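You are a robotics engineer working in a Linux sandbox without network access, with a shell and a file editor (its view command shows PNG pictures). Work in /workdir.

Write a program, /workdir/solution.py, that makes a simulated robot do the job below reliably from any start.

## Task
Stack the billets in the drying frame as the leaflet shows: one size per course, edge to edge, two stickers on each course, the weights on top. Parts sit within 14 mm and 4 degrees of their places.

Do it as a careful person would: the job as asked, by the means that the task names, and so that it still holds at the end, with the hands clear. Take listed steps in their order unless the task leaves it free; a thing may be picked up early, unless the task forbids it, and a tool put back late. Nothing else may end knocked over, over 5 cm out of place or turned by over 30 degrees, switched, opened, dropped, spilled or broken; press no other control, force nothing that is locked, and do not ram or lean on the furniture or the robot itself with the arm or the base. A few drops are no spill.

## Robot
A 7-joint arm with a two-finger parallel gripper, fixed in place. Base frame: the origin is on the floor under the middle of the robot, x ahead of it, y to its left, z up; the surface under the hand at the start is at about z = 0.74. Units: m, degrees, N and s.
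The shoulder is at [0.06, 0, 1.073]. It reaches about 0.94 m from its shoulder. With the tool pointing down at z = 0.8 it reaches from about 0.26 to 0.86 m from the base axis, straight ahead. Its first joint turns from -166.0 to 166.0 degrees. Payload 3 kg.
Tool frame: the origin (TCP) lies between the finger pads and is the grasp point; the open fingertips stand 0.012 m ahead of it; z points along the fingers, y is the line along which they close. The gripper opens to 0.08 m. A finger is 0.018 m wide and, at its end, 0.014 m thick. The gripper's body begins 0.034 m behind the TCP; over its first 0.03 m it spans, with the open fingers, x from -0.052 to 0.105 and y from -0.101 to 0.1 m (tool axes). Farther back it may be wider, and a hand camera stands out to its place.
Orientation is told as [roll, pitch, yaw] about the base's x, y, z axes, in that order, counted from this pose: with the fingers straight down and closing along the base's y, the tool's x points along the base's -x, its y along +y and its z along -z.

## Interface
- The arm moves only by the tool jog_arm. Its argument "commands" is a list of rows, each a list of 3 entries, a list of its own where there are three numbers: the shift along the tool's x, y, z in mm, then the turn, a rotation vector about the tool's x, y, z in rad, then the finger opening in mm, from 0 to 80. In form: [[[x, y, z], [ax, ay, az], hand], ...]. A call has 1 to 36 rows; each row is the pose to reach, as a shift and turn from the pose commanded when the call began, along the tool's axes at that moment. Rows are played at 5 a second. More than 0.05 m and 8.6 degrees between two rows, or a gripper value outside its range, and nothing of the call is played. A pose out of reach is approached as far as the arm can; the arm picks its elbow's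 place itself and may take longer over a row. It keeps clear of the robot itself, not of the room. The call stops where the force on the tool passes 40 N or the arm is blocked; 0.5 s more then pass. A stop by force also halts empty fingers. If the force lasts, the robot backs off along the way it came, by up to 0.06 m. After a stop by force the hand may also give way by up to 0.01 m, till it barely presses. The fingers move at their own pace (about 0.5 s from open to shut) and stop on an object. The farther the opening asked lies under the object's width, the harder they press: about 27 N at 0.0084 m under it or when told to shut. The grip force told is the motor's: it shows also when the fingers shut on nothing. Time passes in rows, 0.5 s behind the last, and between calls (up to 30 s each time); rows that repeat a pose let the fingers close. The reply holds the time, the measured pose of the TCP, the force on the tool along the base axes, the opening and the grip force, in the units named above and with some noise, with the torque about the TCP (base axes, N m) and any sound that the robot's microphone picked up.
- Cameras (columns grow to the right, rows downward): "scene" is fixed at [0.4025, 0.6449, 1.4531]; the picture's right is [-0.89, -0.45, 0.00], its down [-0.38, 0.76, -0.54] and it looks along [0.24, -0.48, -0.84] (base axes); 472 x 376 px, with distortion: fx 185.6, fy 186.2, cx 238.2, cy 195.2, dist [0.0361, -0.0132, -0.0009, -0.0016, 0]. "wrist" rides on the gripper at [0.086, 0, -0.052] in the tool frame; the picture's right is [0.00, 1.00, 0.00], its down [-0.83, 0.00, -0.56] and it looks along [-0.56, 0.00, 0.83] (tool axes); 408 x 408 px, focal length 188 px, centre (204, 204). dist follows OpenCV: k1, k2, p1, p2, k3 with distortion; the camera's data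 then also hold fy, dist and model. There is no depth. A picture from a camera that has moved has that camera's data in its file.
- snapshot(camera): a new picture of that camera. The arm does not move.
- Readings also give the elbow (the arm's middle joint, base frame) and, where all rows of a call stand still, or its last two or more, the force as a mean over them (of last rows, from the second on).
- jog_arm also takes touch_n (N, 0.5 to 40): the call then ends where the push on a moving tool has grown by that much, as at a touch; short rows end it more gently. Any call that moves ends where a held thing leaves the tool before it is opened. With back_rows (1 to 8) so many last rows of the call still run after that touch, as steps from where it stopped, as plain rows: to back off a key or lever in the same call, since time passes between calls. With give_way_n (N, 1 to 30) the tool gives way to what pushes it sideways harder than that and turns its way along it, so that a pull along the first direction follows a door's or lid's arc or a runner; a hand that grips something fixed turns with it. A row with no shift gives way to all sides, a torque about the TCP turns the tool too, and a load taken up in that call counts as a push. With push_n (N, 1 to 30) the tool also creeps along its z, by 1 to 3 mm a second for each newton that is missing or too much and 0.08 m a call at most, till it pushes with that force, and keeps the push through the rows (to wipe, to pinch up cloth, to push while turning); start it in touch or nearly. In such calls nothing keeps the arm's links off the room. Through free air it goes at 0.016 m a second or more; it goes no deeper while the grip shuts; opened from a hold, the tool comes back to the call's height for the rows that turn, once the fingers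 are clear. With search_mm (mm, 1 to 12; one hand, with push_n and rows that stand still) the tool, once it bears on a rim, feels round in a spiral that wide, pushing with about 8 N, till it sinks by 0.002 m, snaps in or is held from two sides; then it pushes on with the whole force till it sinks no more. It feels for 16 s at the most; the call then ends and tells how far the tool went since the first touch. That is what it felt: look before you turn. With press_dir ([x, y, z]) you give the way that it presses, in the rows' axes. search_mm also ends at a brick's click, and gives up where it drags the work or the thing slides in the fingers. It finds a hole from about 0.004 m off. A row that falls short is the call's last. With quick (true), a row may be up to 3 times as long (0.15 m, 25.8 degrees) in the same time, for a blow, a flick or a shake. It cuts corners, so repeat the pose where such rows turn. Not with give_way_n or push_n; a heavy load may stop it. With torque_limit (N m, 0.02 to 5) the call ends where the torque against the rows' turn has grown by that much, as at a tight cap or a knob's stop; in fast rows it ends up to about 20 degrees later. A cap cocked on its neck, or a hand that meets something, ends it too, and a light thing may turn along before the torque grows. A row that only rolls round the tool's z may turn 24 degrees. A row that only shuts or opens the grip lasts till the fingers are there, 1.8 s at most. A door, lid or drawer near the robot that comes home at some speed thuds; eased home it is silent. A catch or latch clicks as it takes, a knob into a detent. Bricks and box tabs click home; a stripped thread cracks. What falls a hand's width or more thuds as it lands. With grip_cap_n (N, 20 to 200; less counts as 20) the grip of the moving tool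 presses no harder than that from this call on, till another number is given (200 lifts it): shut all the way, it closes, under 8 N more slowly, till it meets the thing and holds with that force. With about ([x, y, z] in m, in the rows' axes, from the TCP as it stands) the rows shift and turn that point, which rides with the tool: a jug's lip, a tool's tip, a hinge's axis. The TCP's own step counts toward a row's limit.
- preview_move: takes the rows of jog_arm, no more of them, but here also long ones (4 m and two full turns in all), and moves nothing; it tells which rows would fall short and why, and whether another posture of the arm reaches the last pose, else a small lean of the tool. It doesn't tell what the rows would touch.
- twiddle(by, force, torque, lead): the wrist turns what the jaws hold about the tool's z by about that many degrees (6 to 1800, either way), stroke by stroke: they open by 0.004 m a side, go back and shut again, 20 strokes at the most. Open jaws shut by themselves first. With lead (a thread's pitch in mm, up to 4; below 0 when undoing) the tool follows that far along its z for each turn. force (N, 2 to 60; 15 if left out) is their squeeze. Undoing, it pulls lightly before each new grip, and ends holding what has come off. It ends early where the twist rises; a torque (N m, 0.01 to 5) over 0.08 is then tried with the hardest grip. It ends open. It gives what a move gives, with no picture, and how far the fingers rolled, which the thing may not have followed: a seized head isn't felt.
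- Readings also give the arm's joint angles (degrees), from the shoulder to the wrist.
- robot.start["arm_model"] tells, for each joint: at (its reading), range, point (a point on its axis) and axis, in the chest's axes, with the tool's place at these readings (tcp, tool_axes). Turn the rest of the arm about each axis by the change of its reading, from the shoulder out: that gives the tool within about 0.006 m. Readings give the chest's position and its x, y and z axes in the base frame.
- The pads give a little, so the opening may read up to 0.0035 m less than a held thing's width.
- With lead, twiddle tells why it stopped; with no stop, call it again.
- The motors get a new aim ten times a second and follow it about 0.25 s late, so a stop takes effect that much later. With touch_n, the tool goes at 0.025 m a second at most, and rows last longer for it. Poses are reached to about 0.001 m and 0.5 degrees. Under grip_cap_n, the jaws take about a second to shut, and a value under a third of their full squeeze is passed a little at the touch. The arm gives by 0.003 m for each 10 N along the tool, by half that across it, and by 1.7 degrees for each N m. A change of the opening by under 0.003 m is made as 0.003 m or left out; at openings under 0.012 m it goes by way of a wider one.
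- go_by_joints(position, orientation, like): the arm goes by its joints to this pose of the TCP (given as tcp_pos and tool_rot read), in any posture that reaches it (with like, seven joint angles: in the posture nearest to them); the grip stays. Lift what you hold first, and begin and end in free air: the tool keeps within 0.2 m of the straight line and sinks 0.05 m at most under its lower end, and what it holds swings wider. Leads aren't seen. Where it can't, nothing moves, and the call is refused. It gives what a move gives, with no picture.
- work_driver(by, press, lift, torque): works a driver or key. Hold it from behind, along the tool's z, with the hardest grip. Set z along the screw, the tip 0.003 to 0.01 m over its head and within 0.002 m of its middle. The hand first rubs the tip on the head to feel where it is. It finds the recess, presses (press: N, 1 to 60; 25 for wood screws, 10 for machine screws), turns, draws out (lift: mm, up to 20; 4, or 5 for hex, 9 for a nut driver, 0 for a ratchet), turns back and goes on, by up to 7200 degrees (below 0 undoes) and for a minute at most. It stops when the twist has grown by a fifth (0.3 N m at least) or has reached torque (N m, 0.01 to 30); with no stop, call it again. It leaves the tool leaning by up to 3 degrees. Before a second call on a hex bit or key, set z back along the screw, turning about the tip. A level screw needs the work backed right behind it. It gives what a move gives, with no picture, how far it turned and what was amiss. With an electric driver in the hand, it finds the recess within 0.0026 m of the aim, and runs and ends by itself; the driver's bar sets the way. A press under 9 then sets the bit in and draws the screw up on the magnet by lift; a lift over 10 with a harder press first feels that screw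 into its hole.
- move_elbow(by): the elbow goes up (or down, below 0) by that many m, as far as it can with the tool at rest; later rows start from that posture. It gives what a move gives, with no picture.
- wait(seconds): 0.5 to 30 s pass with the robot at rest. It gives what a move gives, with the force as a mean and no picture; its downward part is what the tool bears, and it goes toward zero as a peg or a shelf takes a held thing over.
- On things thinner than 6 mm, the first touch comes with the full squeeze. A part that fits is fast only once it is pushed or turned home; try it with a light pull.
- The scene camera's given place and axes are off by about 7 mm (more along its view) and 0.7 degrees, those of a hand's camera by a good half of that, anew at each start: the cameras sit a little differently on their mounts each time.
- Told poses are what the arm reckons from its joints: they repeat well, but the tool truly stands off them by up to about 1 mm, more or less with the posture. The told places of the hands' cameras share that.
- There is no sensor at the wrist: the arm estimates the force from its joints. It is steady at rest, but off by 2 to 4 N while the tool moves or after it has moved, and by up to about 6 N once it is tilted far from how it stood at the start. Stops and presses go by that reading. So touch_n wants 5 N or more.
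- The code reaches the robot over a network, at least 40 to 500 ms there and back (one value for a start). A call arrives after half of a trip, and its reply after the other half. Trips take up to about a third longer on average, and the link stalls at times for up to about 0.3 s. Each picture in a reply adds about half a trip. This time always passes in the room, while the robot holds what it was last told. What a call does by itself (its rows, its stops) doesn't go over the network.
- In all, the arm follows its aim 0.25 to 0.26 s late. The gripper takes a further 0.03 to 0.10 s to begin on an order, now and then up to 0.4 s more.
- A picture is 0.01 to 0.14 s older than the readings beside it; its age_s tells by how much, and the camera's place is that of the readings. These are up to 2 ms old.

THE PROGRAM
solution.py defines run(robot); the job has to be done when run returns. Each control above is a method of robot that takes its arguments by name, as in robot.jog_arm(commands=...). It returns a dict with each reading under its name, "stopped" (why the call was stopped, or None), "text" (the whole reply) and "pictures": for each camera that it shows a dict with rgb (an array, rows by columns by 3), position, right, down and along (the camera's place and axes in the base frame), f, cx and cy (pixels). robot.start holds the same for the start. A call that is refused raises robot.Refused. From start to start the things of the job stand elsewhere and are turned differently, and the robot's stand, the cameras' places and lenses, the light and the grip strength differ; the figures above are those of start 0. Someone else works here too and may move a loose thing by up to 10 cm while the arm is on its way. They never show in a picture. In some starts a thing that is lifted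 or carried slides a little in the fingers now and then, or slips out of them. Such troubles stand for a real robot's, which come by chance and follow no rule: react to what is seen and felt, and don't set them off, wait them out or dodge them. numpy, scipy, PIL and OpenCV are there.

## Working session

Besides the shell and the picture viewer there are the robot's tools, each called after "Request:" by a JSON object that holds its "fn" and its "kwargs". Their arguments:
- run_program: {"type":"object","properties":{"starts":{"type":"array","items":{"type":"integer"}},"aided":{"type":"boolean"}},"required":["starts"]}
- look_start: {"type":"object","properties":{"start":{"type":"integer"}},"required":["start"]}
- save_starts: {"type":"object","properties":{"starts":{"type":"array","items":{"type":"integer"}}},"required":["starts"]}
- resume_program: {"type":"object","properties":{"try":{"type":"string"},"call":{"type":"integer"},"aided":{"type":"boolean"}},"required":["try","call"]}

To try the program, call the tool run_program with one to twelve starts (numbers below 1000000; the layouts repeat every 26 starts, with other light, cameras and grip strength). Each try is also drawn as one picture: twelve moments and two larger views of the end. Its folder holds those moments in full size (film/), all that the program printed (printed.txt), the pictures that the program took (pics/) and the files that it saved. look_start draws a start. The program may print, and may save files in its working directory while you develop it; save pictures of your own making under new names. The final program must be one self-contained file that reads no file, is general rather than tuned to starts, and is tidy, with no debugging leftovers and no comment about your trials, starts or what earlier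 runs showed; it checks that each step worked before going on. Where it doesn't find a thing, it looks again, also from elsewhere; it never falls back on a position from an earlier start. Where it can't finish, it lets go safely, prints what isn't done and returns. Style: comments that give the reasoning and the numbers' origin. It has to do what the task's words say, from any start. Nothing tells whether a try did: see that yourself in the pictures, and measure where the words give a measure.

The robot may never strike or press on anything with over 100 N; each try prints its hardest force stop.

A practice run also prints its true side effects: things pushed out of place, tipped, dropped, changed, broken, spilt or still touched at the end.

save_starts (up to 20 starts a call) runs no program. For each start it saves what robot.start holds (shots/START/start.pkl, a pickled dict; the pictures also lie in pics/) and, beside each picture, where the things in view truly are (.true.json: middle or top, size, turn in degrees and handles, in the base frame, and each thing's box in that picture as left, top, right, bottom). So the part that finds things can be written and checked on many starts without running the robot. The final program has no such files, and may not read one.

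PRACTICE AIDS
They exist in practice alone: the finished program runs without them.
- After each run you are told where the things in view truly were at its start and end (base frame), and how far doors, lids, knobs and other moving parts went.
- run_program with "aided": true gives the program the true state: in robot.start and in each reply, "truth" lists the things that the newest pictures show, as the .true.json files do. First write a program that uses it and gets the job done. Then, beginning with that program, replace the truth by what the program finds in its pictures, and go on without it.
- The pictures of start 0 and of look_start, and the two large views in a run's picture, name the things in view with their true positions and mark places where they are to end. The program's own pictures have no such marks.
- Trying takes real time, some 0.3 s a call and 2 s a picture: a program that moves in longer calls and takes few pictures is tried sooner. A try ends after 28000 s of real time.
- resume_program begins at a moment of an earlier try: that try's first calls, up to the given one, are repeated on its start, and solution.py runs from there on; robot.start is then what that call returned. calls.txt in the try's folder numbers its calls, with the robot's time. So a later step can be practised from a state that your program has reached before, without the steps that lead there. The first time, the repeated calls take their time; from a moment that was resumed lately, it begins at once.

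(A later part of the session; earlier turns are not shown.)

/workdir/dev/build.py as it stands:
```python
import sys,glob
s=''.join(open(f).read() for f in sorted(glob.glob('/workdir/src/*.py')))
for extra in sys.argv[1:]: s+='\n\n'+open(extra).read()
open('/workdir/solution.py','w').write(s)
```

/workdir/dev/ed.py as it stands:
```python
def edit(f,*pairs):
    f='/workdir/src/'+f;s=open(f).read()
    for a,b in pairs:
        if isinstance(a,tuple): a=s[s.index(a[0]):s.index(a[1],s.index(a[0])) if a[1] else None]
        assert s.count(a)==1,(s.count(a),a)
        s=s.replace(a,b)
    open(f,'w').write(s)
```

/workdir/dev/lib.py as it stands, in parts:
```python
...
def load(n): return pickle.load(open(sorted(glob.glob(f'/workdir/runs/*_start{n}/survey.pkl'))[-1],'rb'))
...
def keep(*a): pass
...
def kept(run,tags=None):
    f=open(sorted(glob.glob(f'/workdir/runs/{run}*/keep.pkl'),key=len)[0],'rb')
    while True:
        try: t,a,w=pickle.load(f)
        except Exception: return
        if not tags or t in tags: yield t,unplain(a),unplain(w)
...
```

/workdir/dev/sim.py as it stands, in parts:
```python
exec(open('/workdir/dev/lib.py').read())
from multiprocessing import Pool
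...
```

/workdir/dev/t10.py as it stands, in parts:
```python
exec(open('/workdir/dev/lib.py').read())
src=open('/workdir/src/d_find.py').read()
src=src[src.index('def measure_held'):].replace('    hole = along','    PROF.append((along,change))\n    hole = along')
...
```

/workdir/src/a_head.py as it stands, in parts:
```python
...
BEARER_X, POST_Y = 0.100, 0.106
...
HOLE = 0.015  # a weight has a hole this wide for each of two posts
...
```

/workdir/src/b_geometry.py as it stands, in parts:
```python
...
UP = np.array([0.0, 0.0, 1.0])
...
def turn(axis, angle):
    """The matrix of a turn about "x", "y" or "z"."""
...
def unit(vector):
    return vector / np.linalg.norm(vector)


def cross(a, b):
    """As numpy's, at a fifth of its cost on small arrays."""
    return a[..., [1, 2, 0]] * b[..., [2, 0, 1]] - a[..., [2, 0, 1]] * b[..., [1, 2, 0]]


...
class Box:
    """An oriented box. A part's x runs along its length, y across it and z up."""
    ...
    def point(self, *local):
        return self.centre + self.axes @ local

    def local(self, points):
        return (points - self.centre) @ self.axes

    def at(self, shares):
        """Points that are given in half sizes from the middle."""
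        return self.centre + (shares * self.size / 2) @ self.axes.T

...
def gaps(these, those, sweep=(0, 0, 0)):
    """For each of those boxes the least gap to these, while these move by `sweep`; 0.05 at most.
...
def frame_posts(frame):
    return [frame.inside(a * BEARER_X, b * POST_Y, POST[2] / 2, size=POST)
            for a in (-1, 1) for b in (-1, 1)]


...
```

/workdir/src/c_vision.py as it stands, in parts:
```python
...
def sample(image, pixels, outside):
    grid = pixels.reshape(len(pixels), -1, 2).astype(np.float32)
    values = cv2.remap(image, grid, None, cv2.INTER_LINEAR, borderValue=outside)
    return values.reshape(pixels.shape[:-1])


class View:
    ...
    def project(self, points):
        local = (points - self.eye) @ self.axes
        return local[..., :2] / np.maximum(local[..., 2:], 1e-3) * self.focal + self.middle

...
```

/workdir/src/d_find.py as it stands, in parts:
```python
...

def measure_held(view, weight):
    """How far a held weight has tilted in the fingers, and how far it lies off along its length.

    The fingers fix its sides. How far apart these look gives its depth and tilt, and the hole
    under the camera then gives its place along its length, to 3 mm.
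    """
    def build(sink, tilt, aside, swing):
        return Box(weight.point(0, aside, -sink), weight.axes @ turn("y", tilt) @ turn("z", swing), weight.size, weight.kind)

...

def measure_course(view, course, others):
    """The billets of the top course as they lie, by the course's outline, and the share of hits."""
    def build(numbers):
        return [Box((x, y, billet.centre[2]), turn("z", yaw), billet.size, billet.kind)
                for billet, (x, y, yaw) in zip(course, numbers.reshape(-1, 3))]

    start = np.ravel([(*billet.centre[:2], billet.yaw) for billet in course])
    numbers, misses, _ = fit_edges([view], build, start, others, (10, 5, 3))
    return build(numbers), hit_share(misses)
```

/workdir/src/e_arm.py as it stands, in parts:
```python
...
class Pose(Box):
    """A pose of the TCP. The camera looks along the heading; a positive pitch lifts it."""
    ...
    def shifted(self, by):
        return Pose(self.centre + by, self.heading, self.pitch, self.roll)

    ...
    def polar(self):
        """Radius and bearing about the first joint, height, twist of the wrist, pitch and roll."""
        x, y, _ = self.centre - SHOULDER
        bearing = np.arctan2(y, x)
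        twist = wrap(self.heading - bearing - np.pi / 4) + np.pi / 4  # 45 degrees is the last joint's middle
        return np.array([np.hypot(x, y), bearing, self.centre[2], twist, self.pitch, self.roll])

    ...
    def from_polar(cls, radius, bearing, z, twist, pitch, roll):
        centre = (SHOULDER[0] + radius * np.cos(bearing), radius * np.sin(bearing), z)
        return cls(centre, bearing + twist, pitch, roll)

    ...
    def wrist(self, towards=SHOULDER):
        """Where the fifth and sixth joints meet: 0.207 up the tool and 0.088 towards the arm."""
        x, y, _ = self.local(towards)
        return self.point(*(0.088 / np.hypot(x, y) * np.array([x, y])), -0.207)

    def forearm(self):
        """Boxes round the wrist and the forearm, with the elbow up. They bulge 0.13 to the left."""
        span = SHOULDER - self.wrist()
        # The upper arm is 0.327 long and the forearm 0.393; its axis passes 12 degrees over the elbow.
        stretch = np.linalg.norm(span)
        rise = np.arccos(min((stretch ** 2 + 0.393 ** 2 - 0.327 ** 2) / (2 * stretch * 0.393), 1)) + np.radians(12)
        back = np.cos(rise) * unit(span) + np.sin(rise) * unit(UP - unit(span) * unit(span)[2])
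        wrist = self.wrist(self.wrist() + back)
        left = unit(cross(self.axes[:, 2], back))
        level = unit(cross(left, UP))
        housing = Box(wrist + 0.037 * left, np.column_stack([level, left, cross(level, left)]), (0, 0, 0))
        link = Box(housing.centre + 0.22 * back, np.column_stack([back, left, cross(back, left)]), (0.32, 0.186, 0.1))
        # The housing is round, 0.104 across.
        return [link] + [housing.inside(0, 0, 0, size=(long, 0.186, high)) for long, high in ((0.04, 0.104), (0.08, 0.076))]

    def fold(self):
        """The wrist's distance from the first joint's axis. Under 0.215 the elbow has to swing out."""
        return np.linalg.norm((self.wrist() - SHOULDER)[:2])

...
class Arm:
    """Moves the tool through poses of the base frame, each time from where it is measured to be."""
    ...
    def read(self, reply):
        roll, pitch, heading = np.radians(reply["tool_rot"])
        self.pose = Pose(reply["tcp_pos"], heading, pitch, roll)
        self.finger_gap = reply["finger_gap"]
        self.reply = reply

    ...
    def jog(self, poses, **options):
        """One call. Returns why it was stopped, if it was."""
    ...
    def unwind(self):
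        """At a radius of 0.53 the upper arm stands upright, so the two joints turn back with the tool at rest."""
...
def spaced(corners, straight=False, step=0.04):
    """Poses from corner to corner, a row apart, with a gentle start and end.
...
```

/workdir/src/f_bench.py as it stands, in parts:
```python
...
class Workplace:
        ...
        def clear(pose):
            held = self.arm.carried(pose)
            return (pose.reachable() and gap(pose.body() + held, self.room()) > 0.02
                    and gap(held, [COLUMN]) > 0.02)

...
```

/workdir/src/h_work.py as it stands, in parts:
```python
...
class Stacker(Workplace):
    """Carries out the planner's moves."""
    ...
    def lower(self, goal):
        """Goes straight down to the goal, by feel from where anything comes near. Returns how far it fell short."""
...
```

View /workdir/v/a.png

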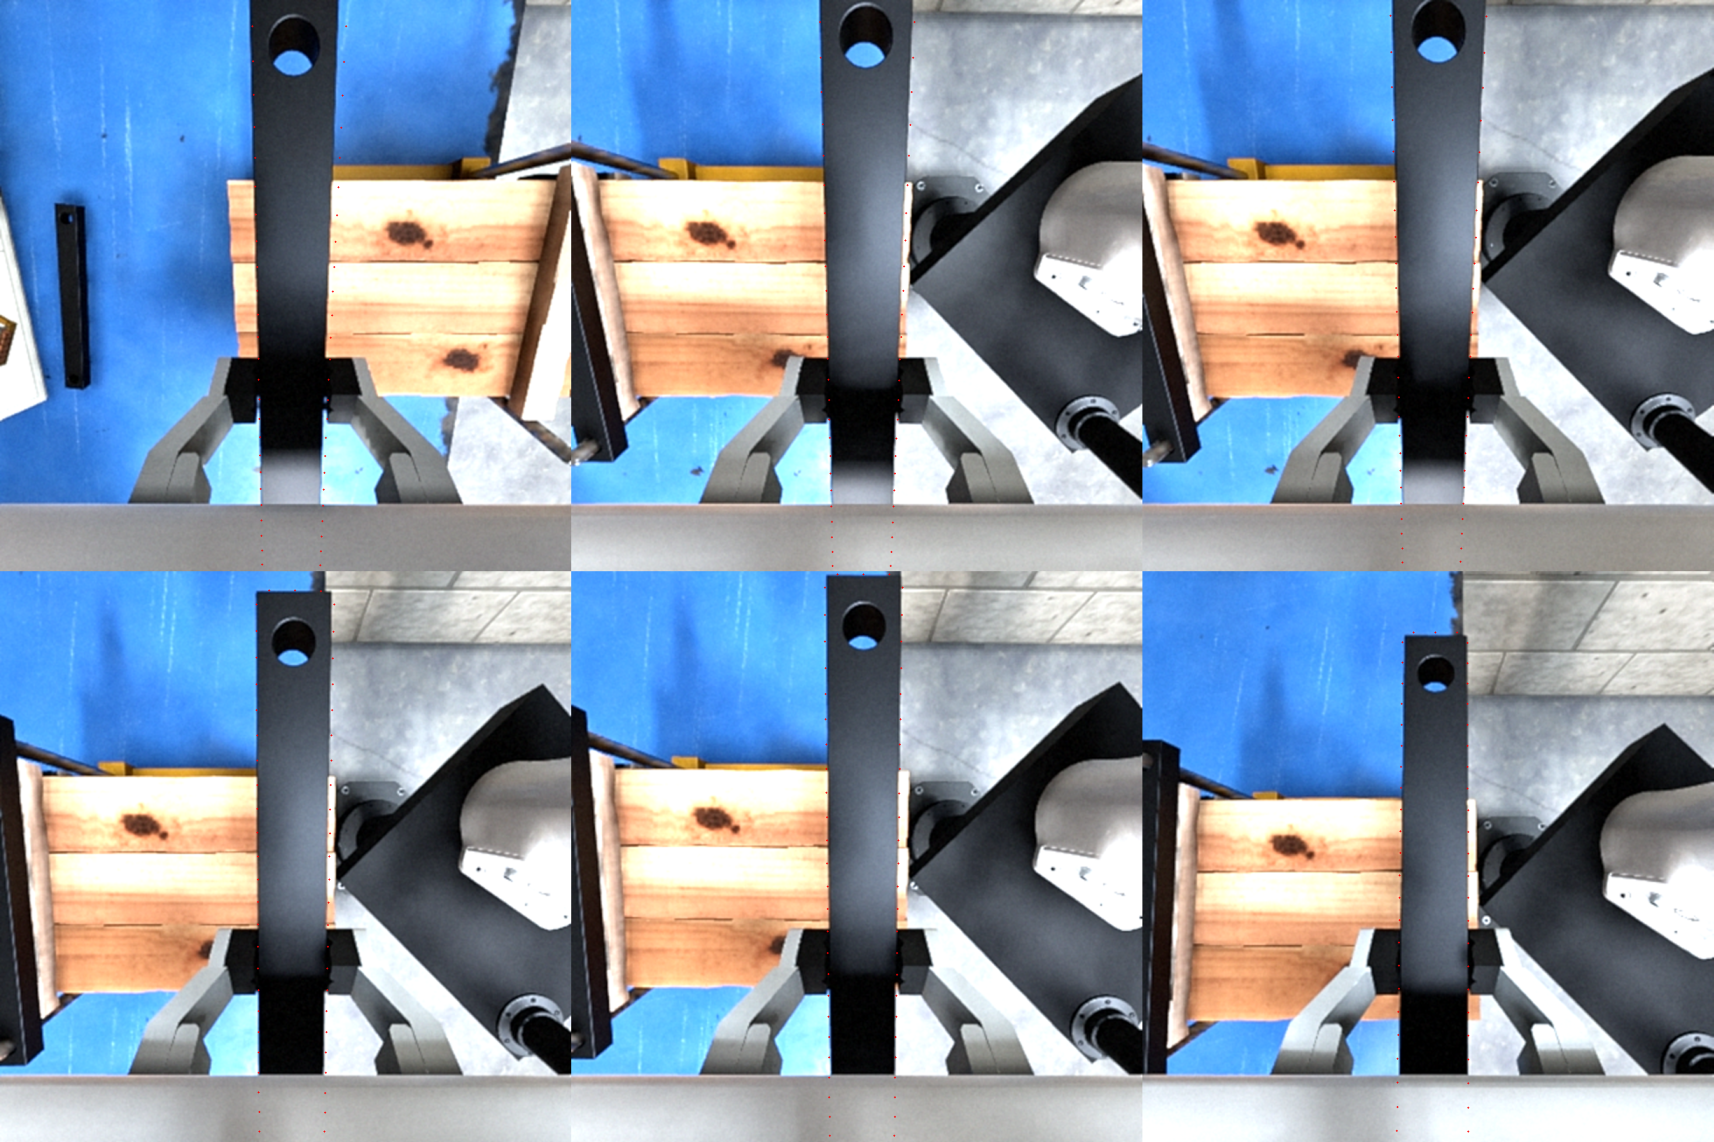

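```bash
cd /workdir && cp src/d_find.py /tmp/d_old.py && python - <<'E'
exec(open('dev/ed.py').read())
edit('d_find.py',(('def measure_held(','def measure_course'),'''def first_step(view, pixels):
    """The index of the first marked change of colour along a line of pixels, or None.

    What lies behind a held part may give stronger edges than the part, but only farther on.
    """
    colours = np.array([sample(image, pixels, np.nan) for image in view.colours])
    change = np.nan_to_num(np.linalg.norm(colours[..., 4:] - colours[..., :-4], axis=0)).mean(0)
    # A true step stands 25 times over the grain or more.
    marked = np.flatnonzero(change > max(8 * np.percentile(change, 25), 0.25 * change.max()))
    return marked[0] + change[marked[0]:][:6].argmax() + 2 if len(marked) else None


def measure_held(view, weight):
    """How far a held weight has tilted in the fingers, and how far it lies off along its length.

    The fingers fix its sides. How far apart these look gives its depth and tilt, and the hole
    under the camera then gives its place along its length, to 3 mm.
    """
    def build(sink, tilt, aside, swing):
        axes = weight.axes @ turn("y", tilt) @ turn("z", swing)
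        return Box(weight.point(0, aside, -sink), axes, weight.size, weight.kind)

    def top_lines(box, xs, ys):
        """Pixels of a grid on the box's top, with x counted towards the camera."""
        x, y = np.broadcast_arrays(xs * np.sign(weight.local(view.eye)[0]), ys)
        return view.project(box.at(np.stack([x, y, np.full(x.shape, box.size[2] / 2)], -1) / (box.size / 2)))

    outward, beside = np.arange(0.002, 0.02, 0.00025), np.array([[-0.001], [0], [0.001]])
    rim = [(x, side, first_step(view, top_lines(weight, x + beside, side * outward)))
           for x in np.linspace(0.036, 0.092, 25) for side in (-1, 1)]
    xs, sides, ys = np.array([(x, side, side * outward[k]) for x, side, k in rim if k]).reshape(-1, 3).T
    edges = top_lines(weight, xs, ys)[:, 0]
    numbers = least_squares(lambda trial: top_lines(build(*trial), xs, sides * weight.size[1] / 2)[:, 0] - edges,
                            np.zeros(4), loss="cauchy", x_scale=1e-3).x
    along = np.arange(0.082, 0.12, 0.0002)
    k = first_step(view, top_lines(build(*numbers), along, beside))
    hole = along[k] if k else np.inf
    note(" held", numbers[[0, 2]] * 1e3, np.degrees(numbers[[1, 3]]), hole * 1e3, len(xs))  # DEV
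    return abs(numbers[1]), abs(hole - (POST_Y - HOLE / 2))


'''))
E
cat > dev/t20.py <<'E'
exec(open('/workdir/dev/lib.py').read())
import os
s=open('/tmp/d_old.py').read();s=s[s.index('def measure_held'):s.index('def measure_course')].replace('measure_held','old_held');exec(s)
out=[]
def note(*a): out.append(np.round(np.r_[a[1][0],a[2][0],a[3],a[4:]],1))
H=[]
for d in sorted(glob.glob('/workdir/runs/0[23]*/keep.pkl')):
    r=d.split('/')[-2]
    for t,a,w in kept(r,['held']):
        v,b,stack=a
        if b.kind=='weight': H.append((r,v._pic if hasattr(v,'_pic') else None,v,b))
for r,_,v,b in H:
    out.clear();old_held(v,b);measure_held(v,b);print(r,out[0],out[1],'<<<' if abs(out[1][1])>2 or abs(out[1][2]-98.5)>4 else '')
E
OMP_NUM_THREADS=1 python dev/t20.py
```

```text
022_start0 [ 1.1 -3.   inf] [ 1.7 -2.3  inf 49. ] <<<
022_start0 [  0.8  -0.1 100. ] [  0.8  -0.1 100.   49. ] 
022_start0 [  1.5   0.2 100.2] [  1.8   0.7 100.   50. ] 
022_start0 [  1.8   0.2 100.2] [  2.    0.4 100.   50. ] 
022_start12 [ 2.1  0.7 99.2] [ 4.1  2.5 98.8 50. ] <<<
022_start12 [ 2.   1.1 98. ] [ 3.1  2.2 97.6 50. ] <<<
028_start12 [-0.3  0.8 98.6] [ 1.2 -0.4 98.4 50. ] 
028_start18 [  2.7  -0.3 100.2] [  3.9  -1.5 100.   49. ] 
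028_start3 [ -4.7  -5.4 101.6] [  2.2  -0.5 100.8  50. ] 
029_start1 [  2.7   0.6 100.6] [  3.1   1.1 100.4  50. ] 
029_start1 [ 2.3 -0.2 99.8] [ 3.  -0.8 99.8 50. ] 
029_start13 [  2.9   0.9 106.4] [ 3.9  2.  99.4 49. ] 
029_start13 [  3.3   1.  100. ] [ 4.2  1.9 99.8 49. ] 
029_start17 [ 2.   0.1 99.8] [ 2.8  1.1 99.4 50. ] 
029_start17 [ 2.1  0.6 99.6] [ 2.1  0.6 99.6 50. ] 
029_start18 [  4.3  -2.  100. ] [  4.3  -2.1 100.   50. ] <<<
029_start18 [  2.9   0.4 100.2] [  3.5   1.  100.   50. ] 
029_start19 [-3.1 -2.  99.2] [-0.8 -0.4 99.  48. ] 
029_start19 [-0.1 -0.2 99.2] [ 0.5  0.6 99.  50. ] 
029_start2 [ 2.1  0.9 99.4] [ 2.4  1.2 99.2 50. ] 
029_start2 [ 2.4 -0.9 99. ] [ 2.  -0.7 99.  50. ] 
029_start24 [  1.9  -0.  100. ] [ 2.9  0.8 99.8 50. ] 
029_start24 [  2.4   0.4 100.2] [  2.8   0.7 100.2  50. ] 
029_start3 [ 3.2  0.6 99.8] [ 3.6  1.2 99.6 50. ] 
029_start3 [  2.6  -0.  100.4] [  3.1   0.4 100.4  50. ] 
029_start4 [ 3.7 -2.  99.4] [ 4.4 -2.8 99.2 50. ] <<<
029_start4 [ 2.9 -1.5 99.2] [ 2.9 -1.4 99.2 50. ] 
029_start5 [  1.8   0.2 100.4] [  2.1   0.5 100.2  50. ] 
029_start5 [  1.    0.2 101. ] [  1.3  -0.2 101.   50. ] 
029_start7 [  1.8   0.6 100. ] [ 2.   0.9 99.8 50. ] 
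029_start7 [ 2.3  0.7 99.4] [ 3.4  1.6 99.4 50. ] 
033_start34 [ -0.    0.3 100.6] [ 3.000e-01 -1.000e-01  1.004e+02  5.000e+01] 
033_start34 [ 1.1  0.7 99.4] [-0.6 -0.5 99.4 50. ] 
033_start35 [ 0.8  0.6 99.6] [ 0.2  1.1 99.6 50. ] 
033_start35 [ 6.7  1.9 98.6] [ 7.1  2.4 98.6 49. ] <<<
033_start36 [ 1.   0.8 99.6] [ 1.4  1.2 99.4 50. ] 
033_start36 [ 0.2  0.1 99.6] [-0.2  0.  99.4 50. ] 
033_start37 [  4.9  -1.5 100.8] [  5.5  -2.2 100.6  50. ] <<<
033_start37 [  4.   -0.2 100.2] [  4.5  -0.8 100.2  50. ] 
033_start40 [ -0.4  -1.5 100.2] [  0.3  -0.8 100.   50. ] 
033_start40 [-0.4 -1.1 99.4] [ 0.1 -0.6 99.2 50. ] 
033_start41 [ 3.3  1.2 99.8] [ 3.5  1.5 99.8 50. ] 
033_start41 [  2.4   0.3 100. ] [  2.9   0.7 100.   50. ] 
033_start42 [ 4.7 -1.6 98.8] [ 5.4 -2.5 98.6 50. ] <<<
033_start42 [ 5.2  0.6 99.6] [ 6.  -0.3 99.2 50. ] 
033_start46 [  2.8   0.5 100.2] [  3.2   0.8 100.   50. ] 
033_start46 [2.300e+00 1.000e-01 1.016e+02] [  3.1   0.8 101.4  50. ] 
033_start47 [  2.8   0.7 100. ] [ 3.5  1.4 99.8 50. ] 
033_start47 [ 2.5  0.3 99. ] [ 3.7  1.4 98.8 50. ] 
033_start48 [ 2.2  0.3 99.4] [ 2.6  0.8 99.2 50. ] 
033_start48 [  1.2   0.2 100.4] [  1.9  -0.5 100.2  50. ] 
033_start51 [  5.7   0.9 100.6] [  5.3   0.6 100.6  50. ] 
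033_start51 [-12.4  -9.4 102. ] [  2.7   0.9 100.4  50. ] 
033_start51 [-11.7   9.4 102.4] [  2.2  -0.  100.6  50. ] 
033_start51 [-15.9 -12.6 104.8] [ -0.4  -1.9 101.   50. ] 
033_start51 [-20.  -15.7 108. ] [  3.    0.8 100.6  50. ] 
033_start51 [ -3.1  -4.  101. ] [  1.2  -1.  100.4  50. ] 
```

```bash
cd /workdir && ls runs/033_start32; tail -22 runs/033_start32/calls.txt | cut -c1-260; for s in 35 48; do echo == $s; grep -n "TROUBLE\|STOP" -B0 runs/033_start$s/log.txt | cut -c1-420 | head -60; done
```

```text
calls.txt
film
film.png
keep.pkl
log.txt
pics
printed.txt
solution.py
612 1521.0 s jog_arm
613 1522.7 s jog_arm
614 1524.3 s jog_arm
615 1526.4 s jog_arm
616 1539.8 s jog_arm
617 1540.2 s snapshot
618 1542.5 s jog_arm
619 1545.3 s jog_arm
620 1545.6 s snapshot
621 1547.1 s jog_arm
622 1548.9 s jog_arm
623 1551.8 s jog_arm
624 1553.5 s jog_arm
625 1557.4 s jog_arm
626 1559.0 s jog_arm
627 1562.1 s jog_arm
628 1563.2 s jog_arm
629 1564.4 s jog_arm
630 1565.7 s jog_arm
631 1566.9 s jog_arm
632 1568.2 s jog_arm
633 1569.4 s jog_arm
== 35
5:TROUBLE the fingers did not close on the weight (614.7 -396.0 756.5) (-1.9 2.3 0.70) 162.3 () frame (0.24 -0.11) 0.02 558 0.88
--
10:TROUBLE the part slipped out of the fingers (644.1 -382.5 883.0) (-0.10 1.3 -1.0) 353.4 () frame (0.30 -0.22) 0.01 470 0.87
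--
24:10 stack nar (283 -361) 14 t1066 see (-5.3 -1.7) -1.5 1.0 see (0.80 0.04) -0.02 1.0 STOP (1.9 -1.5 16.0) (-1.1 1.5 -2.1) (0.09 -0.22 0.10) STOP (-0.28 5.0 25.6) (0.50 1.2 -1.3) (-0.19 -0.06 -0.02)
25:TROUBLE the hand came down on something (286.7 -357.0 787.2) (0.50 1.2 -1.3) 1085.7 () frame (0.07 -0.13) 0.04 117 1.0
--
27:10 stack nar (288 -363) 14 t1164 see (-0.54 0.17) 0.10 1.0 see (1.1 0.05) -0.08 1.0 STOP (1.2 -1.5 15.3) (0.10 1.7 -0.70) (-0.23 -0.26 -0.20) STOP (2.2 -2.8 16.6) (-1.4 1.3 -1.4) (-0.10 -0.45 -0.06)
28:TROUBLE the hand came down on something (289.2 -364.7 778.2) (-1.4 1.3 -1.4) 1191.1 () frame (0.18 -0.30) 0.06 118 1.0
--
30:10 stack nar (288 -362) -14 t1263 see (-0.18 -0.17) -0.10 1.0 see (1.6 0.08) 0.02 0.97 STOP (1.2 -2.3 7.8) (-1.3 3.1 -0.80) (-0.42 -0.47 -0.15) STOP (-4.0 -5.8 19.1) (0.60 -0.60 -1.5) (0.04 -0.36 -0.20)
31:TROUBLE the hand came down on something (282.4 -366.6 780.7) (0.60 -0.60 -1.5) 1286.5 () frame (0.01 -0.07) 0.05 120 1.0
--
33:10 stack nar (288 -362) 22 t1351 see (0.97 -0.37) 0.09 1.0 see (-1.6 0.13) -0.07 1.0 STOP (0.20 0.95 11.5) (-0.90 0.90 0.60) (-0.14 -0.16 -0.09) STOP (0.70 1.1 11.0) (-0.60 0.20 0.80) (-0.04 -0.21 -0.04)
34:TROUBLE the hand came down on something (287.1 -359.7 773.3) (-0.60 0.20 0.80) 1381.7 () frame (0.04 0.02) 0.08 119 1.0
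--
47:TROUBLE the part slipped out of the fingers (117.7 -478.7 987.3) (1.0 0.30 -2.0) 1960.0 (heard: thud) frame (0.20 -0.01) 0.10 60 1.0
--
50:TROUBLE the part slipped out of the fingers (117.5 -473.7 858.1) (1.7 0.30 -0.90) 2040.7 () frame (0.12 0.01) 0.09 61 1.0
== 48
```

```bash
cd /workdir && cat > dev/x_esc.py <<'E'
def run(robot):
    w=Stacker(robot);arm=w.arm
    def st(t): print(t,np.round(arm.pose.centre*1e3),np.round(np.degrees([arm.pose.heading,arm.pose.pitch,arm.pose.polar()[3]])),arm.reply["joint angles"],arm.reply["elbow"],'fold %.3f'%arm.pose.fold(),[k[:200] for k in arm.reply["text"].split("\n") if "reach" in k or "elbow" in k.lower() and ":" not in k[:8]])
    st('start')
    p=robot.snapshot(camera="scene")
    arm.read(robot.move_elbow(by=0.3));st('elbow')
    arm.jog([arm.pose.shifted(.01*UP)]*2);st('up')
    _, bearing, z, twist, pitch, _ = arm.pose.polar()
    arm.jog(spaced([arm.pose, Pose.from_polar(0.53, bearing, 1.0, twist, 0, 0)])[:36]);st('out')
    arm.unwind();st('unwound')
E
python dev/build.py dev/devtools.py dev/x_esc.py; awk '$2>1060 && $2<1090' runs/033_start35/calls.txt; grep -n "blocked" runs/033_start{35,48}/log.txt | cut -c1-500
```

```text
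500 1062.3 s jog_arm
501 1063.8 s jog_arm
502 1066.1 s jog_arm
503 1070.7 s jog_arm
504 1072.1 s move_elbow
505 1072.3 s snapshot
506 1074.7 s jog_arm
507 1077.4 s jog_arm
508 1077.7 s snapshot
509 1079.1 s jog_arm
510 1080.7 s jog_arm
511 1083.8 s jog_arm
512 1085.7 s jog_arm
513 1087.3 s jog_arm
runs/033_start35/log.txt:23:10 drag nar (308 -342) 12 t1039 see (-0.33 0.56) 0.11 0.74 see (0.10 0.30) -0.09 0.99 top (-0.13 -0.10 -0.09) dragged (14.3 21.5 9.0) (0.80 0.00 -1.6) stopped in row 12: the arm was blocked (forearm on something outside); the commanded pose is now the measured one
runs/033_start48/log.txt:14:10 drag nar (505 181) 12 t731 see (-0.49 0.06) -0.05 0.97 see (-0.87 -1.2) -0.02 0.95 top (-0.03 0.42 -0.59) dragged (-28.1 25.1 10.0) (1.5 -0.20 -0.20) stopped in row 10: the arm was blocked (forearm on something outside); the commanded pose is now the measured one
runs/033_start48/log.txt:15:10 drag nar (515 164) 12 t757 see (4.7 -1.4) 0.26 0.98 see (0.18 -1.4) -0.14 1.0 top (-4.5 -0.19 10.1) dragged (-19.6 18.2 -0.40) (0.80 0.80 0.30) stopped in row 8: the arm was blocked (forearm on something outside); the commanded pose is now the measured one
```

Request:
{"fn": "resume_program", "kwargs": {"try": "033_start32", "call": 627}}

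```text
start 32: the program ran to its end; ended at 1574 s after 7 calls; force stops 0; side effects: none; picture: runs/034_start32/film.png
truly, at the start (base frame, m): drying frame middle [0.505, 0.286, 0.83], turned -48.0 degrees; short square billet middle [0.284, 0.455, 0.755], turned -46.0 degrees; short square billet middle [0.13, 0.525, 0.755], turned -43.0 degrees; short square billet middle [0.641, 0.069, 0.755], turned -45.0 degrees; short square billet middle [0.75, -0.033, 0.755], turned -49.0 degrees; short square billet middle [0.917, -0.117, 0.755], turned -50.0 degrees; short sticker middle [0.446, 0.599, 0.748], turned 25.0 degrees; short sticker middle [0.626, 0.125, 0.748], turned -46.0 degrees; short narrow billet middle [0.18, 0.464, 0.752], turned -48.0 degrees; short narrow billet middle [0.036, 0.665, 0.752], turned -54.0 degrees; short narrow billet middle [0.405, 0.141, 0.752], turned 44.0 degrees; short narrow billet middle [0.753, -0.143, 0.752], turned 129.0 degrees; short sticker middle [0.283, 0.78, 0.748], turned -121.0 degrees; short sticker middle [0.819, 0.149, 0.748], turned 42.0 degrees; short wide billet middle [0.307, 0.363, 0.749], turned -44.0 degrees; short wide billet middle [0.076, 0.574, 0.749], turned -47.0 degrees
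truly, at the end (base frame, m): 
start [272. 394. 977.] [ -44.  -12. -106.] [163.9, 41.6, -100.6, 140.1, 35.1, 57.4, 81.6] [-0.1078, 0.133, 1.319] fold 0.372 ["out of reach, approached as far as the arm can: row 7 (row 7: the arm would meet the robot's body; short by 0.013 m and 0.0 degrees)"]
elbow [272. 394. 977.] [ -44.  -12. -106.] [164.0, 41.5, -100.6, 140.1, 35.0, 57.3, 81.7] [-0.108, 0.133, 1.32] fold 0.372 ['out of reach, approached as far as the arm can: row 1']
up [272. 394. 977.] [ -44.  -12. -106.] [164.0, 41.5, -100.6, 140.1, 35.0, 57.3, 81.7] [-0.108, 0.133, 1.32] fold 0.372 ["out of reach, approached as far as the arm can: row 1 (row 1: the arm would meet the robot's body; short by 0.01 m and 0.0 degrees)"]
out [312. 467. 999.] [ -44.    0. -106.] [144.7, 31.5, -88.8, 125.1, 37.2, 60.3, 79.4] [-0.028, 0.1639, 1.3419] fold 0.443 []
unwound [ 312.  466. 1050.] [ -44.    0. -106.] [59.5, -1.6, 2.0, 123.7, 0.2, 58.1, 105.5] [0.095, 0.0649, 1.391] fold 0.442 []
```

```bash
cd /workdir && cat > dev/x_esc.py <<'E'
def run(robot):
    w=Stacker(robot);arm=w.arm
    def st(t): print(t,np.round(arm.pose.centre*1e3),np.round(np.degrees([arm.pose.heading,arm.pose.pitch,arm.pose.polar()[3]])),arm.reply["joint angles"],arm.reply["elbow"],'fold %.3f'%arm.pose.fold(),arm.reply["stopped"])
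    st('start')
    pickle.dump({k:v for k,v in robot.start.items() if k!='pictures'},open('st.pkl','wb'))
    p=robot.snapshot(camera="scene");cv2.imwrite('sc.png',cv2.resize(p['pictures']['scene']['rgb'][...,::-1],None,fx=3,fy=3,interpolation=cv2.INTER_CUBIC))
    arm.read(robot.move_elbow(by=0.3));st('elbow')
E
python dev/build.py dev/devtools.py dev/x_esc.py; awk '$2>745 && $2<790' runs/033_start48/calls.txt; ls shots/* | head -5
```

```text
350 745.7 s jog_arm
351 748.4 s jog_arm
352 750.3 s jog_arm
353 753.7 s jog_arm
354 755.2 s jog_arm
355 757.5 s jog_arm
356 761.2 s jog_arm
357 761.4 s snapshot
358 763.4 s jog_arm
359 766.1 s jog_arm
360 766.4 s snapshot
361 767.6 s jog_arm
362 769.3 s jog_arm
363 772.0 s jog_arm
364 774.8 s jog_arm
365 777.7 s jog_arm
366 779.2 s jog_arm
367 781.5 s jog_arm
368 786.8 s jog_arm
369 787.0 s snapshot
370 789.1 s jog_arm
shots/0:
pics
start.pkl

shots/1:
```

Request:
{"fn": "resume_program", "kwargs": {"try": "033_start35", "call": 511}}

```text
start 35: the program ran to its end; ended at 1085 s after 2 calls; force stops 0; side effects: ds frame is still touched; picture: runs/035_start35/film.png
truly, at the start (base frame, m): drying frame middle [0.461, -0.246, 0.83], turned -140.0 degrees; short square billet middle [0.602, 0.023, 0.755], turned -134.0 degrees; short square billet middle [0.758, 0.05, 0.755], turned -139.0 degrees; short square billet middle [0.276, -0.428, 0.755], turned -137.0 degrees; short square billet middle [0.13, -0.499, 0.755], turned -133.0 degrees; short square billet middle [-0.01, -0.603, 0.755], turned -126.0 degrees; short sticker middle [0.749, -0.15, 0.748], turned -43.0 degrees; short sticker middle [0.283, -0.755, 0.748], turned -11.0 degrees; short narrow billet middle [0.637, 0.075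, 0.752], turned -135.0 degrees; short narrow billet middle [0.817, 0.239, 0.752], turned 45.0 degrees; short narrow billet middle [0.308, -0.343, 0.752], turned -135.0 degrees; short narrow billet middle [0.077, -0.54, 0.752], turned -135.0 degrees; short sticker middle [0.781, -0.185, 0.748], turned -44.0 degrees; short sticker middle [0.403, -0.569, 0.748], turned -52.0 degrees; short wide billet middle [0.572, -0.073, 0.749], turned -141.0 degrees; short wide billet middle [0.859, 0.095, 0.749], turned 45.0 degrees
truly, at the end (base frame, m): drying frame middle [0.461, -0.246, 0.83], turned -140.0 degrees; short square billet middle [0.515, -0.203, 0.785], turned 40.0 degrees; short square billet middle [0.408, -0.293, 0.785], turned 40.0 degrees; short sticker middle [0.525, -0.322, 0.808], turned -50.0 degrees; short sticker middle [0.283, -0.755, 0.748], turned -11.0 degrees; short narrow billet middle [0.439, -0.267, 0.828], turned -140.0 degrees; short narrow billet middle [0.473, -0.238, 0.828], turned -140.0 degrees; short narrow billet middle [0.288, -0.363, 0.752], turned -136.0 degrees; short narrow billet middle [0.403, -0.295, 0.828], turned -140.0 degrees; short sticker middle [0.042, -0.5, 0.748], turned -135.0 degrees; short sticker middle [0.398, -0.169, 0.808], turned 130.0 degrees; short wide billet middle [0.572, -0.073, 0.749], turned -141.0 degrees; short wide billet middle [0.859, 0.095, 0.749], turned 45.0 degrees; short wide billet middle [0.214, -0.464, 0.749], turned -134.0 degrees; short sticker middle [0.858, -0.217, 0.748], turned -37.0 degrees; short sticker middle [0.448, -0.611, 0.748], turned -46.0 degrees
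start [ 289. -363.  778.] [134.  15. 192.] [-71.7, 22.3, 14.4, 155.5, 10.9, -11.8, -203.7] [0.14, -0.1781, 1.3349] fold 0.293 stopped in row 13: the arm was blocked (forearm on something outside); the commanded pose is now the measured one
elbow [ 289. -363.  778.] [134.  15. 192.] [-71.7, 22.3, 14.4, 155.5, 10.9, -11.7, -203.7] [0.14, -0.1781, 1.3349] fold 0.293 None
```

```bash
cd /workdir && cat > dev/t21.py <<'E'
exec(open('/workdir/dev/lib.py').read())
st=pickle.load(open('runs/035_start35/st.pkl','rb'))
print(st.keys())
for t,a,w in kept('033_start35',['locate']): frame=w[0]
r,p,h=np.radians(st['tool_rot']);pose=Pose(st['tcp_pos'],h,p,r)
print(np.round(gaps(pose.forearm(),frame_posts(frame))*1e3,1))
for b in pose.forearm(): print(np.round(b.centre,3),b.size,np.round(b.axes[:,0],2),np.round(gaps([b],frame_posts(frame))*1e3,1))
for q in frame_posts(frame): print('post top',np.round(q.point(0,0,.09),3), np.round(pose.forearm()[0].local(q.point(0,0,.09))*1e3),np.round(pose.forearm()[1].local(q.point(0,0,.09))*1e3))
print('wrist',pose.wrist(), 'elbow',st['elbow'])
m=pickle.load(open('shots/35/start.pkl','rb'))['arm_model'] if glob.glob('shots/35/start.pkl') else pickle.load(open('shots/0/start.pkl','rb'))['arm_model']
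print(m)
E
python dev/t21.py
```

```text
dict_keys(['stopped', 'text', 'clock', 'tcp_pos', 'tool_rot', 'wrist_force', 'moment', 'finger_gap', 'gripper_force', 'joint angles', 'elbow', "joints allow a turn about the tool's z of", 'the forearm leant on something, up to 40 N', 'chest position', 'chest axes', 'hardest press of base, trunk or arm so far', 'stops so far', 'stopped in row 13', 'arm_model'])
[50. 50. 50. 50.]
[ 0.295 -0.388  1.22 ] [0.32  0.186 0.1  ] [-0.02  0.04  1.  ] [50. 50. 50. 50.]
[ 0.3   -0.397  1.   ] [0.04  0.186 0.104] [-0.72  0.69  0.  ] [50. 50. 50. 50.]
[ 0.3   -0.397  1.   ] [0.08  0.186 0.076] [-0.72  0.69  0.  ] [50. 50. 50. 50.]
post top [ 0.316 -0.236  0.92 ] [-294. -128. -102.] [  99. -128.  -78.]
post top [ 0.479 -0.101  0.92 ] [-292. -339.  -77.] [  74. -339.  -76.]
post top [ 0.444 -0.39   0.92 ] [-303. -105.   96.] [-100. -105.  -79.]
post top [ 0.607 -0.254  0.92 ] [-302. -315.  121.] [-124. -315.  -76.]
wrist [ 0.21150584 -0.25070209  0.95621222] elbow [0.14, -0.1781, 1.3349]
{'at': [1.71, -34.68, 1.23, 147.89, 0.72, 66.72, 2.53], 'range': [[-164.0, 164.0], [-99.0, 99.0], [-164.0, 164.0], [6.0, 174.0], [-164.0, 164.0], [-33.0, 179.0], [-209.0, 119.0]], 'point': [[0.06, 0.0, 0.0], [0.06, 0.0, 0.0], [-0.1197, -0.0054, 0.2599], [-0.052, -0.0016, 0.3068], [0.3331, 0.0158, 0.2312], [0.3331, 0.0158, 0.2312], [0.4211, 0.0195, 0.1243]], 'axis': [[0.0, 0.0, 1.0], [-0.0298, 0.9996, 0.0], [-0.5687, -0.017, 0.8224], [-0.0474, 0.9988, -0.0122], [0.9182, 0.0388, -0.3942], [-0.0425, 0.9991, -0.0006], [0.0012, -0.0005, -1.0]], 'slides': [False, False, False, False, False, False, False], 'tcp': [0.4212, 0.0194, 0.0243], 'tool_axes': [[-1.0, 0.0017, -0.0012], [0.0017, 1.0, -0.0005], [0.0012, -0.0005, -1.0]]}
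```

View /workdir/runs/035_start35/sc.png

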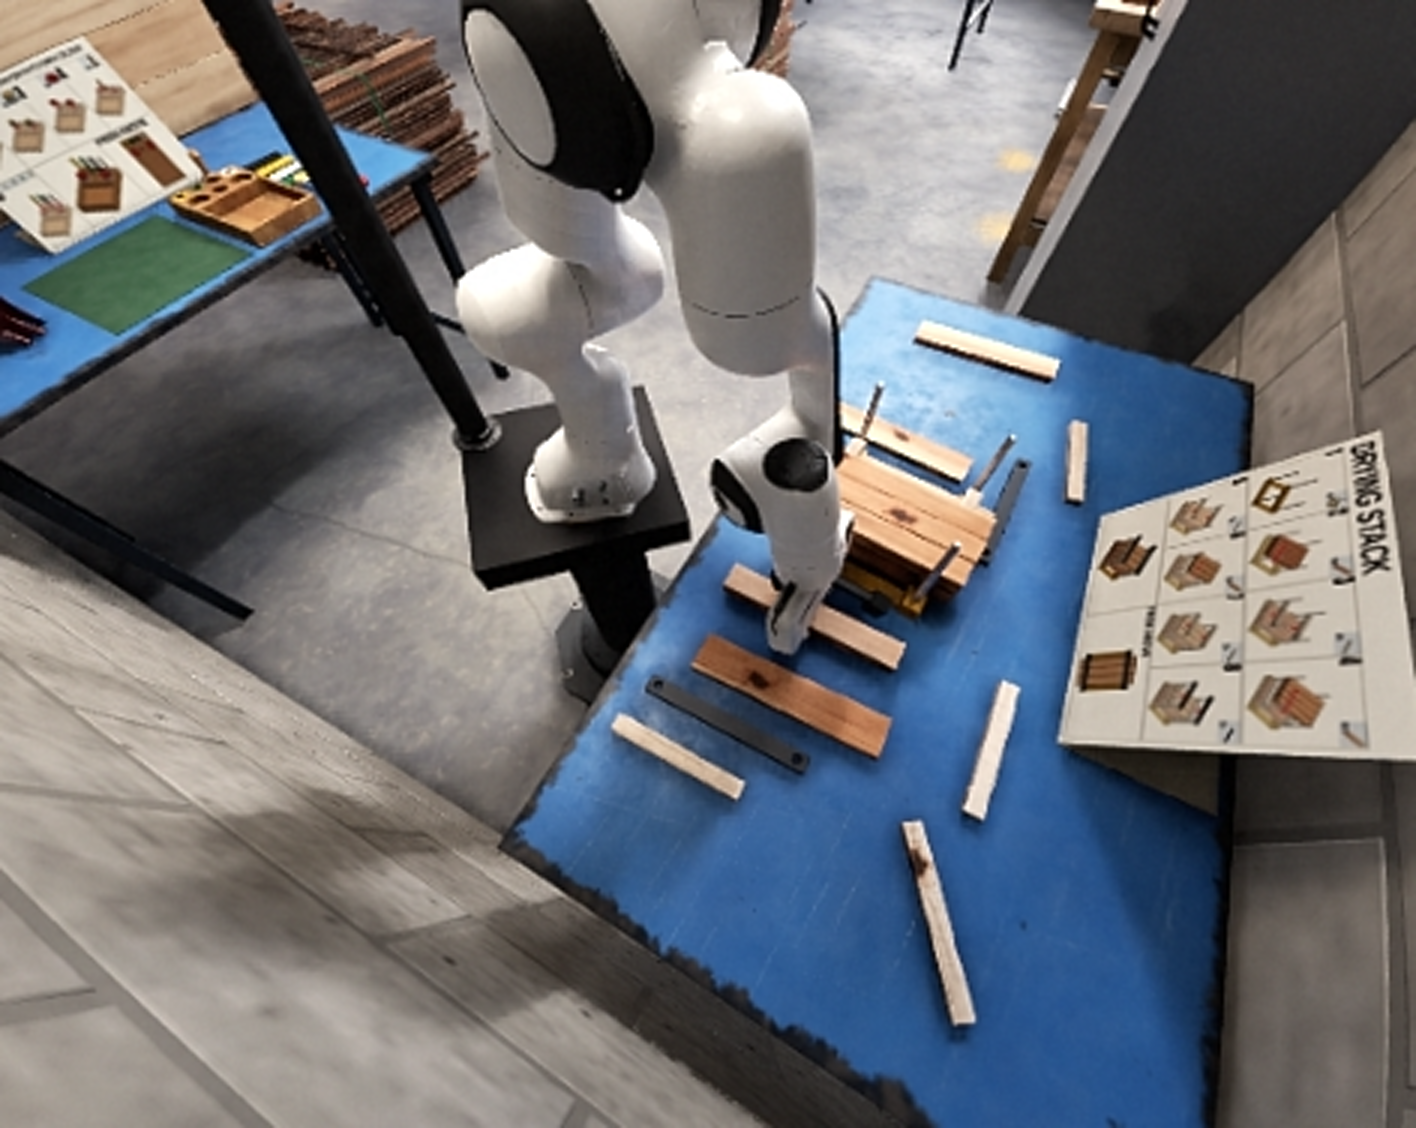

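```bash
cd /workdir && python - <<'E'
exec(open('dev/ed.py').read())
edit('e_arm.py',('''        wrist = self.wrist(self.wrist() + back)
''','''        # The wrist turns to the forearm's upper end; where that lies on the tool's axis, to the shoulder.
        wrist = self.wrist(self.wrist() + 0.384 * back + 0.06 * unit(span * (1, 1, 0)))
'''))
E
cat >> dev/devtools.py <<'E'

_POST=open('post.txt','w')
_rd=Arm.read
def _read(self,reply):
    _rd(self,reply)
    if "joint angles" in reply: _POST.write(' '.join(map(str,[reply["clock"],*reply["tcp_pos"],*reply["tool_rot"],*reply["joint angles"],*reply["elbow"]]))+'\n');_POST.flush()
Arm.read=_read
E
cat >> dev/lib.py <<'E'
_M=pickle.load(open('/workdir/shots/0/start.pkl','rb'))['arm_model']
def fk(q):
    R,t=np.eye(3),np.array([0,0,1.073]);P,A=[],[]
    for a,p,ax,v in zip(_M['at'],np.array(_M['point']),np.array(_M['axis']),q):
        P.append(R@p+t);A.append(R@ax);r=Rotation.from_rotvec(np.radians(v-a)*ax).as_matrix();t=R@(p-r@p)+t;R=R@r
    return np.array(P),np.array(A),R@_M['tcp']+t
E
cat >> dev/t21.py <<'E'
P,A,tcp=fk(st['joint angles']);print(P[4],A[4],A[5],tcp)
E
python dev/t21.py | grep -v "^{"
```

```text
dict_keys(['stopped', 'text', 'clock', 'tcp_pos', 'tool_rot', 'wrist_force', 'moment', 'finger_gap', 'gripper_force', 'joint angles', 'elbow', "joints allow a turn about the tool's z of", 'the forearm leant on something, up to 40 N', 'chest position', 'chest axes', 'hardest press of base, trunk or arm so far', 'stops so far', 'stopped in row 13', 'arm_model'])
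[ 7.3 50.  50.  50. ]
[ 0.207 -0.259  1.179] [0.32  0.186 0.1  ] [-0.02  0.04  1.  ] [50. 50. 50. 50.]
[ 0.212 -0.268  0.959] [0.04  0.186 0.104] [-0.72  0.69  0.  ] [27.3 50.  50.  50. ]
[ 0.212 -0.268  0.959] [0.08  0.186 0.076] [-0.72  0.69  0.  ] [ 7.3 50.  50.  50. ]
post top [ 0.316 -0.236  0.92 ] [-261.  -95.   52.] [-54. -95. -38.]
post top [ 0.479 -0.101  0.92 ] [-259. -306.   77.] [ -79. -306.  -36.]
post top [ 0.444 -0.39   0.92 ] [-270.  -72.  251.] [-253.  -72.  -39.]
post top [ 0.607 -0.254  0.92 ] [-268. -282.  275.] [-277. -282.  -36.]
wrist [ 0.21150584 -0.25070209  0.95621222] elbow [0.14, -0.1781, 1.3349]
[ 0.22402157 -0.24507014  0.95722625] [ 0.10618446  0.00744961 -0.99431367] [0.9304871  0.35184058 0.1020264 ] [ 0.28873438 -0.3638849   0.77755698]
```

```bash
cd /workdir && python - <<'E'
exec(open('dev/ed.py').read())
edit('e_arm.py',('''        left = unit(cross(self.axes[:, 2], back))
''','''        left = unit(cross(self.axes[:, 2], wrist - self.centre))
'''))
E
python dev/t21.py | grep -v "^{" | sed -n 2,5p; head -8 runs/033_start37/log.txt | cut -c1-200; ls runs/033_start37/pics | head -30; cat runs/033_start37/pics/$(ls runs/033_start37/pics | grep wrist.json | head -2 | tail -1); head -8 runs/033_start42/log.txt | cut -c1-300; grep survey runs/033_start42/log.txt | cut -c1-300
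```

```text
[-3.8 50.  50.  50. ]
[ 0.268 -0.225  1.184] [0.32  0.186 0.1  ] [-0.02  0.04  1.  ] [50. 50. 50. 50.]
[ 0.273 -0.233  0.964] [0.04  0.186 0.104] [ 0.21 -0.98  0.  ] [-3.8 50.  50.  50. ]
[ 0.273 -0.233  0.964] [0.08  0.186 0.076] [ 0.21 -0.98  0.  ] [10.2 50.  50.  50. ]

TROUBLE the frame was not found (74.6 -418.6 1009.9) (0.80 0.20 0.40) 28.1 ()
TROUBLE the frame was not found (46.3 -439.1 1009.2) (0.70 2.0 -2.2) 57.4 () frame 0.88
survey {} ()
0 carry squ (396 332) 0 t131 see (-0.52 0.40) 0.04 1.0 see (0.03 0.32) 0.11 1.0 grip 34.7 37.8 down (0.32 -0.35 0.00)
0 carry wid (456 256) 22 t187 see (-1.1 -0.08) -0.09 1.0 see (0.68 0.30) 0.13 0.99 grip 57.7 37.5 down (-0.28 0.62 1.3)
0 stack squ (440 -186) 0 t224 see (0.07 -0.40) -0.02 1.0 see (0.08 0.50) -0.02 1.0 grip 34.7 37.8 T (0 1 -3) 1 down (0.71 0.24 3.2)
1 stack squ (426 -349) 0 t267 see (-0.45 -0.58) 0.03 1.0 see (-2.6 0.53) -0.05 1.0 grip 34.7 38.0 T (2 0 0) 0 down (-0.03 0.35 -0.20) push 0.03 -2.6 False
000_scene.json
000_scene.png
000_wrist.json
000_wrist.png
003_wrist.json
003_wrist.png
006_wrist.json
006_wrist.png
008_wrist.json
008_wrist.png
010_wrist.json
010_wrist.png
013_wrist.json
013_wrist.png
015_wrist.json
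015_wrist.png
018_wrist.json
018_wrist.png
020_wrist.json
020_wrist.png
022_wrist.json
022_wrist.png
025_wrist.json
025_wrist.png
029_wrist.json
029_wrist.png
031_wrist.json
031_wrist.png
033_wrist.json
033_wrist.png
{"position": [0.4174, -0.0006, 1.0879], "right": [-0.0017, 1.0, 0.0038], "down": [0.9703, 0.0007, 0.242], "along": [0.242, 0.0041, -0.9703], "f": 188.4, "cx": 204.0, "cy": 204.0, "age_s": 0.071} frame 0.92
survey {'square billet': 1, 'narrow billet': 1} ()
survey {'square billet': 1, 'narrow billet': 1} ()
0 stack squ (447 334) 0 t130 see (-0.79 0.46) -0.04 1.0 see (-0.00 -0.36) 0.00 1.0 grip 34.9 21.6 T (1 0 1) 0 down (-0.10 0.24 0.70)
1 drag wid (428 263) 12 t191 see (-0.32 0.42) 0.10 1.0 see (1.3 0.23) -0.03 0.95 top (0.73 0.32 -0.39) dragged (-0.33 -0.63 -0.10) (-0.60 -1.7 7.6) None
1 stack squ (409 -352) 0 t216 see (0.05 -0.19) 0.02 1.0 see (-1.9 0.42) -0.11 1.0 grip 34.9 21.0 T (1 0 0) 0 down (-0.10 -0.34 0.70) push -0.30 -1.9 False
2 drag nar (454 -86) 12 t286 see (-0.27 0.26) 0.13 1.0 see (-0.30 -0.82) -0.12 0.97 top (0.18 0.11 -0.29) dragged (-0.38 0.60 -0.10) (-3.4 2.5 10.4) None
2 carry wid (449 282) 0 t312 see (2.9 3.2) 0.59 1.0 see (0.80 0.14) 0.06 0.99 grip 57.9 21.2 down (0.26 0.18 -0.20)
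survey {'square billet': 1, 'narrow billet': 1} ()
survey {'square billet': 1, 'narrow billet': 1} ()
survey {} ((narrow billet (444.6 636.9) 24.0) (square billet (500.0 484.9) 30.0))
survey {} ((weight (678.1 25.5) 14.0))
```

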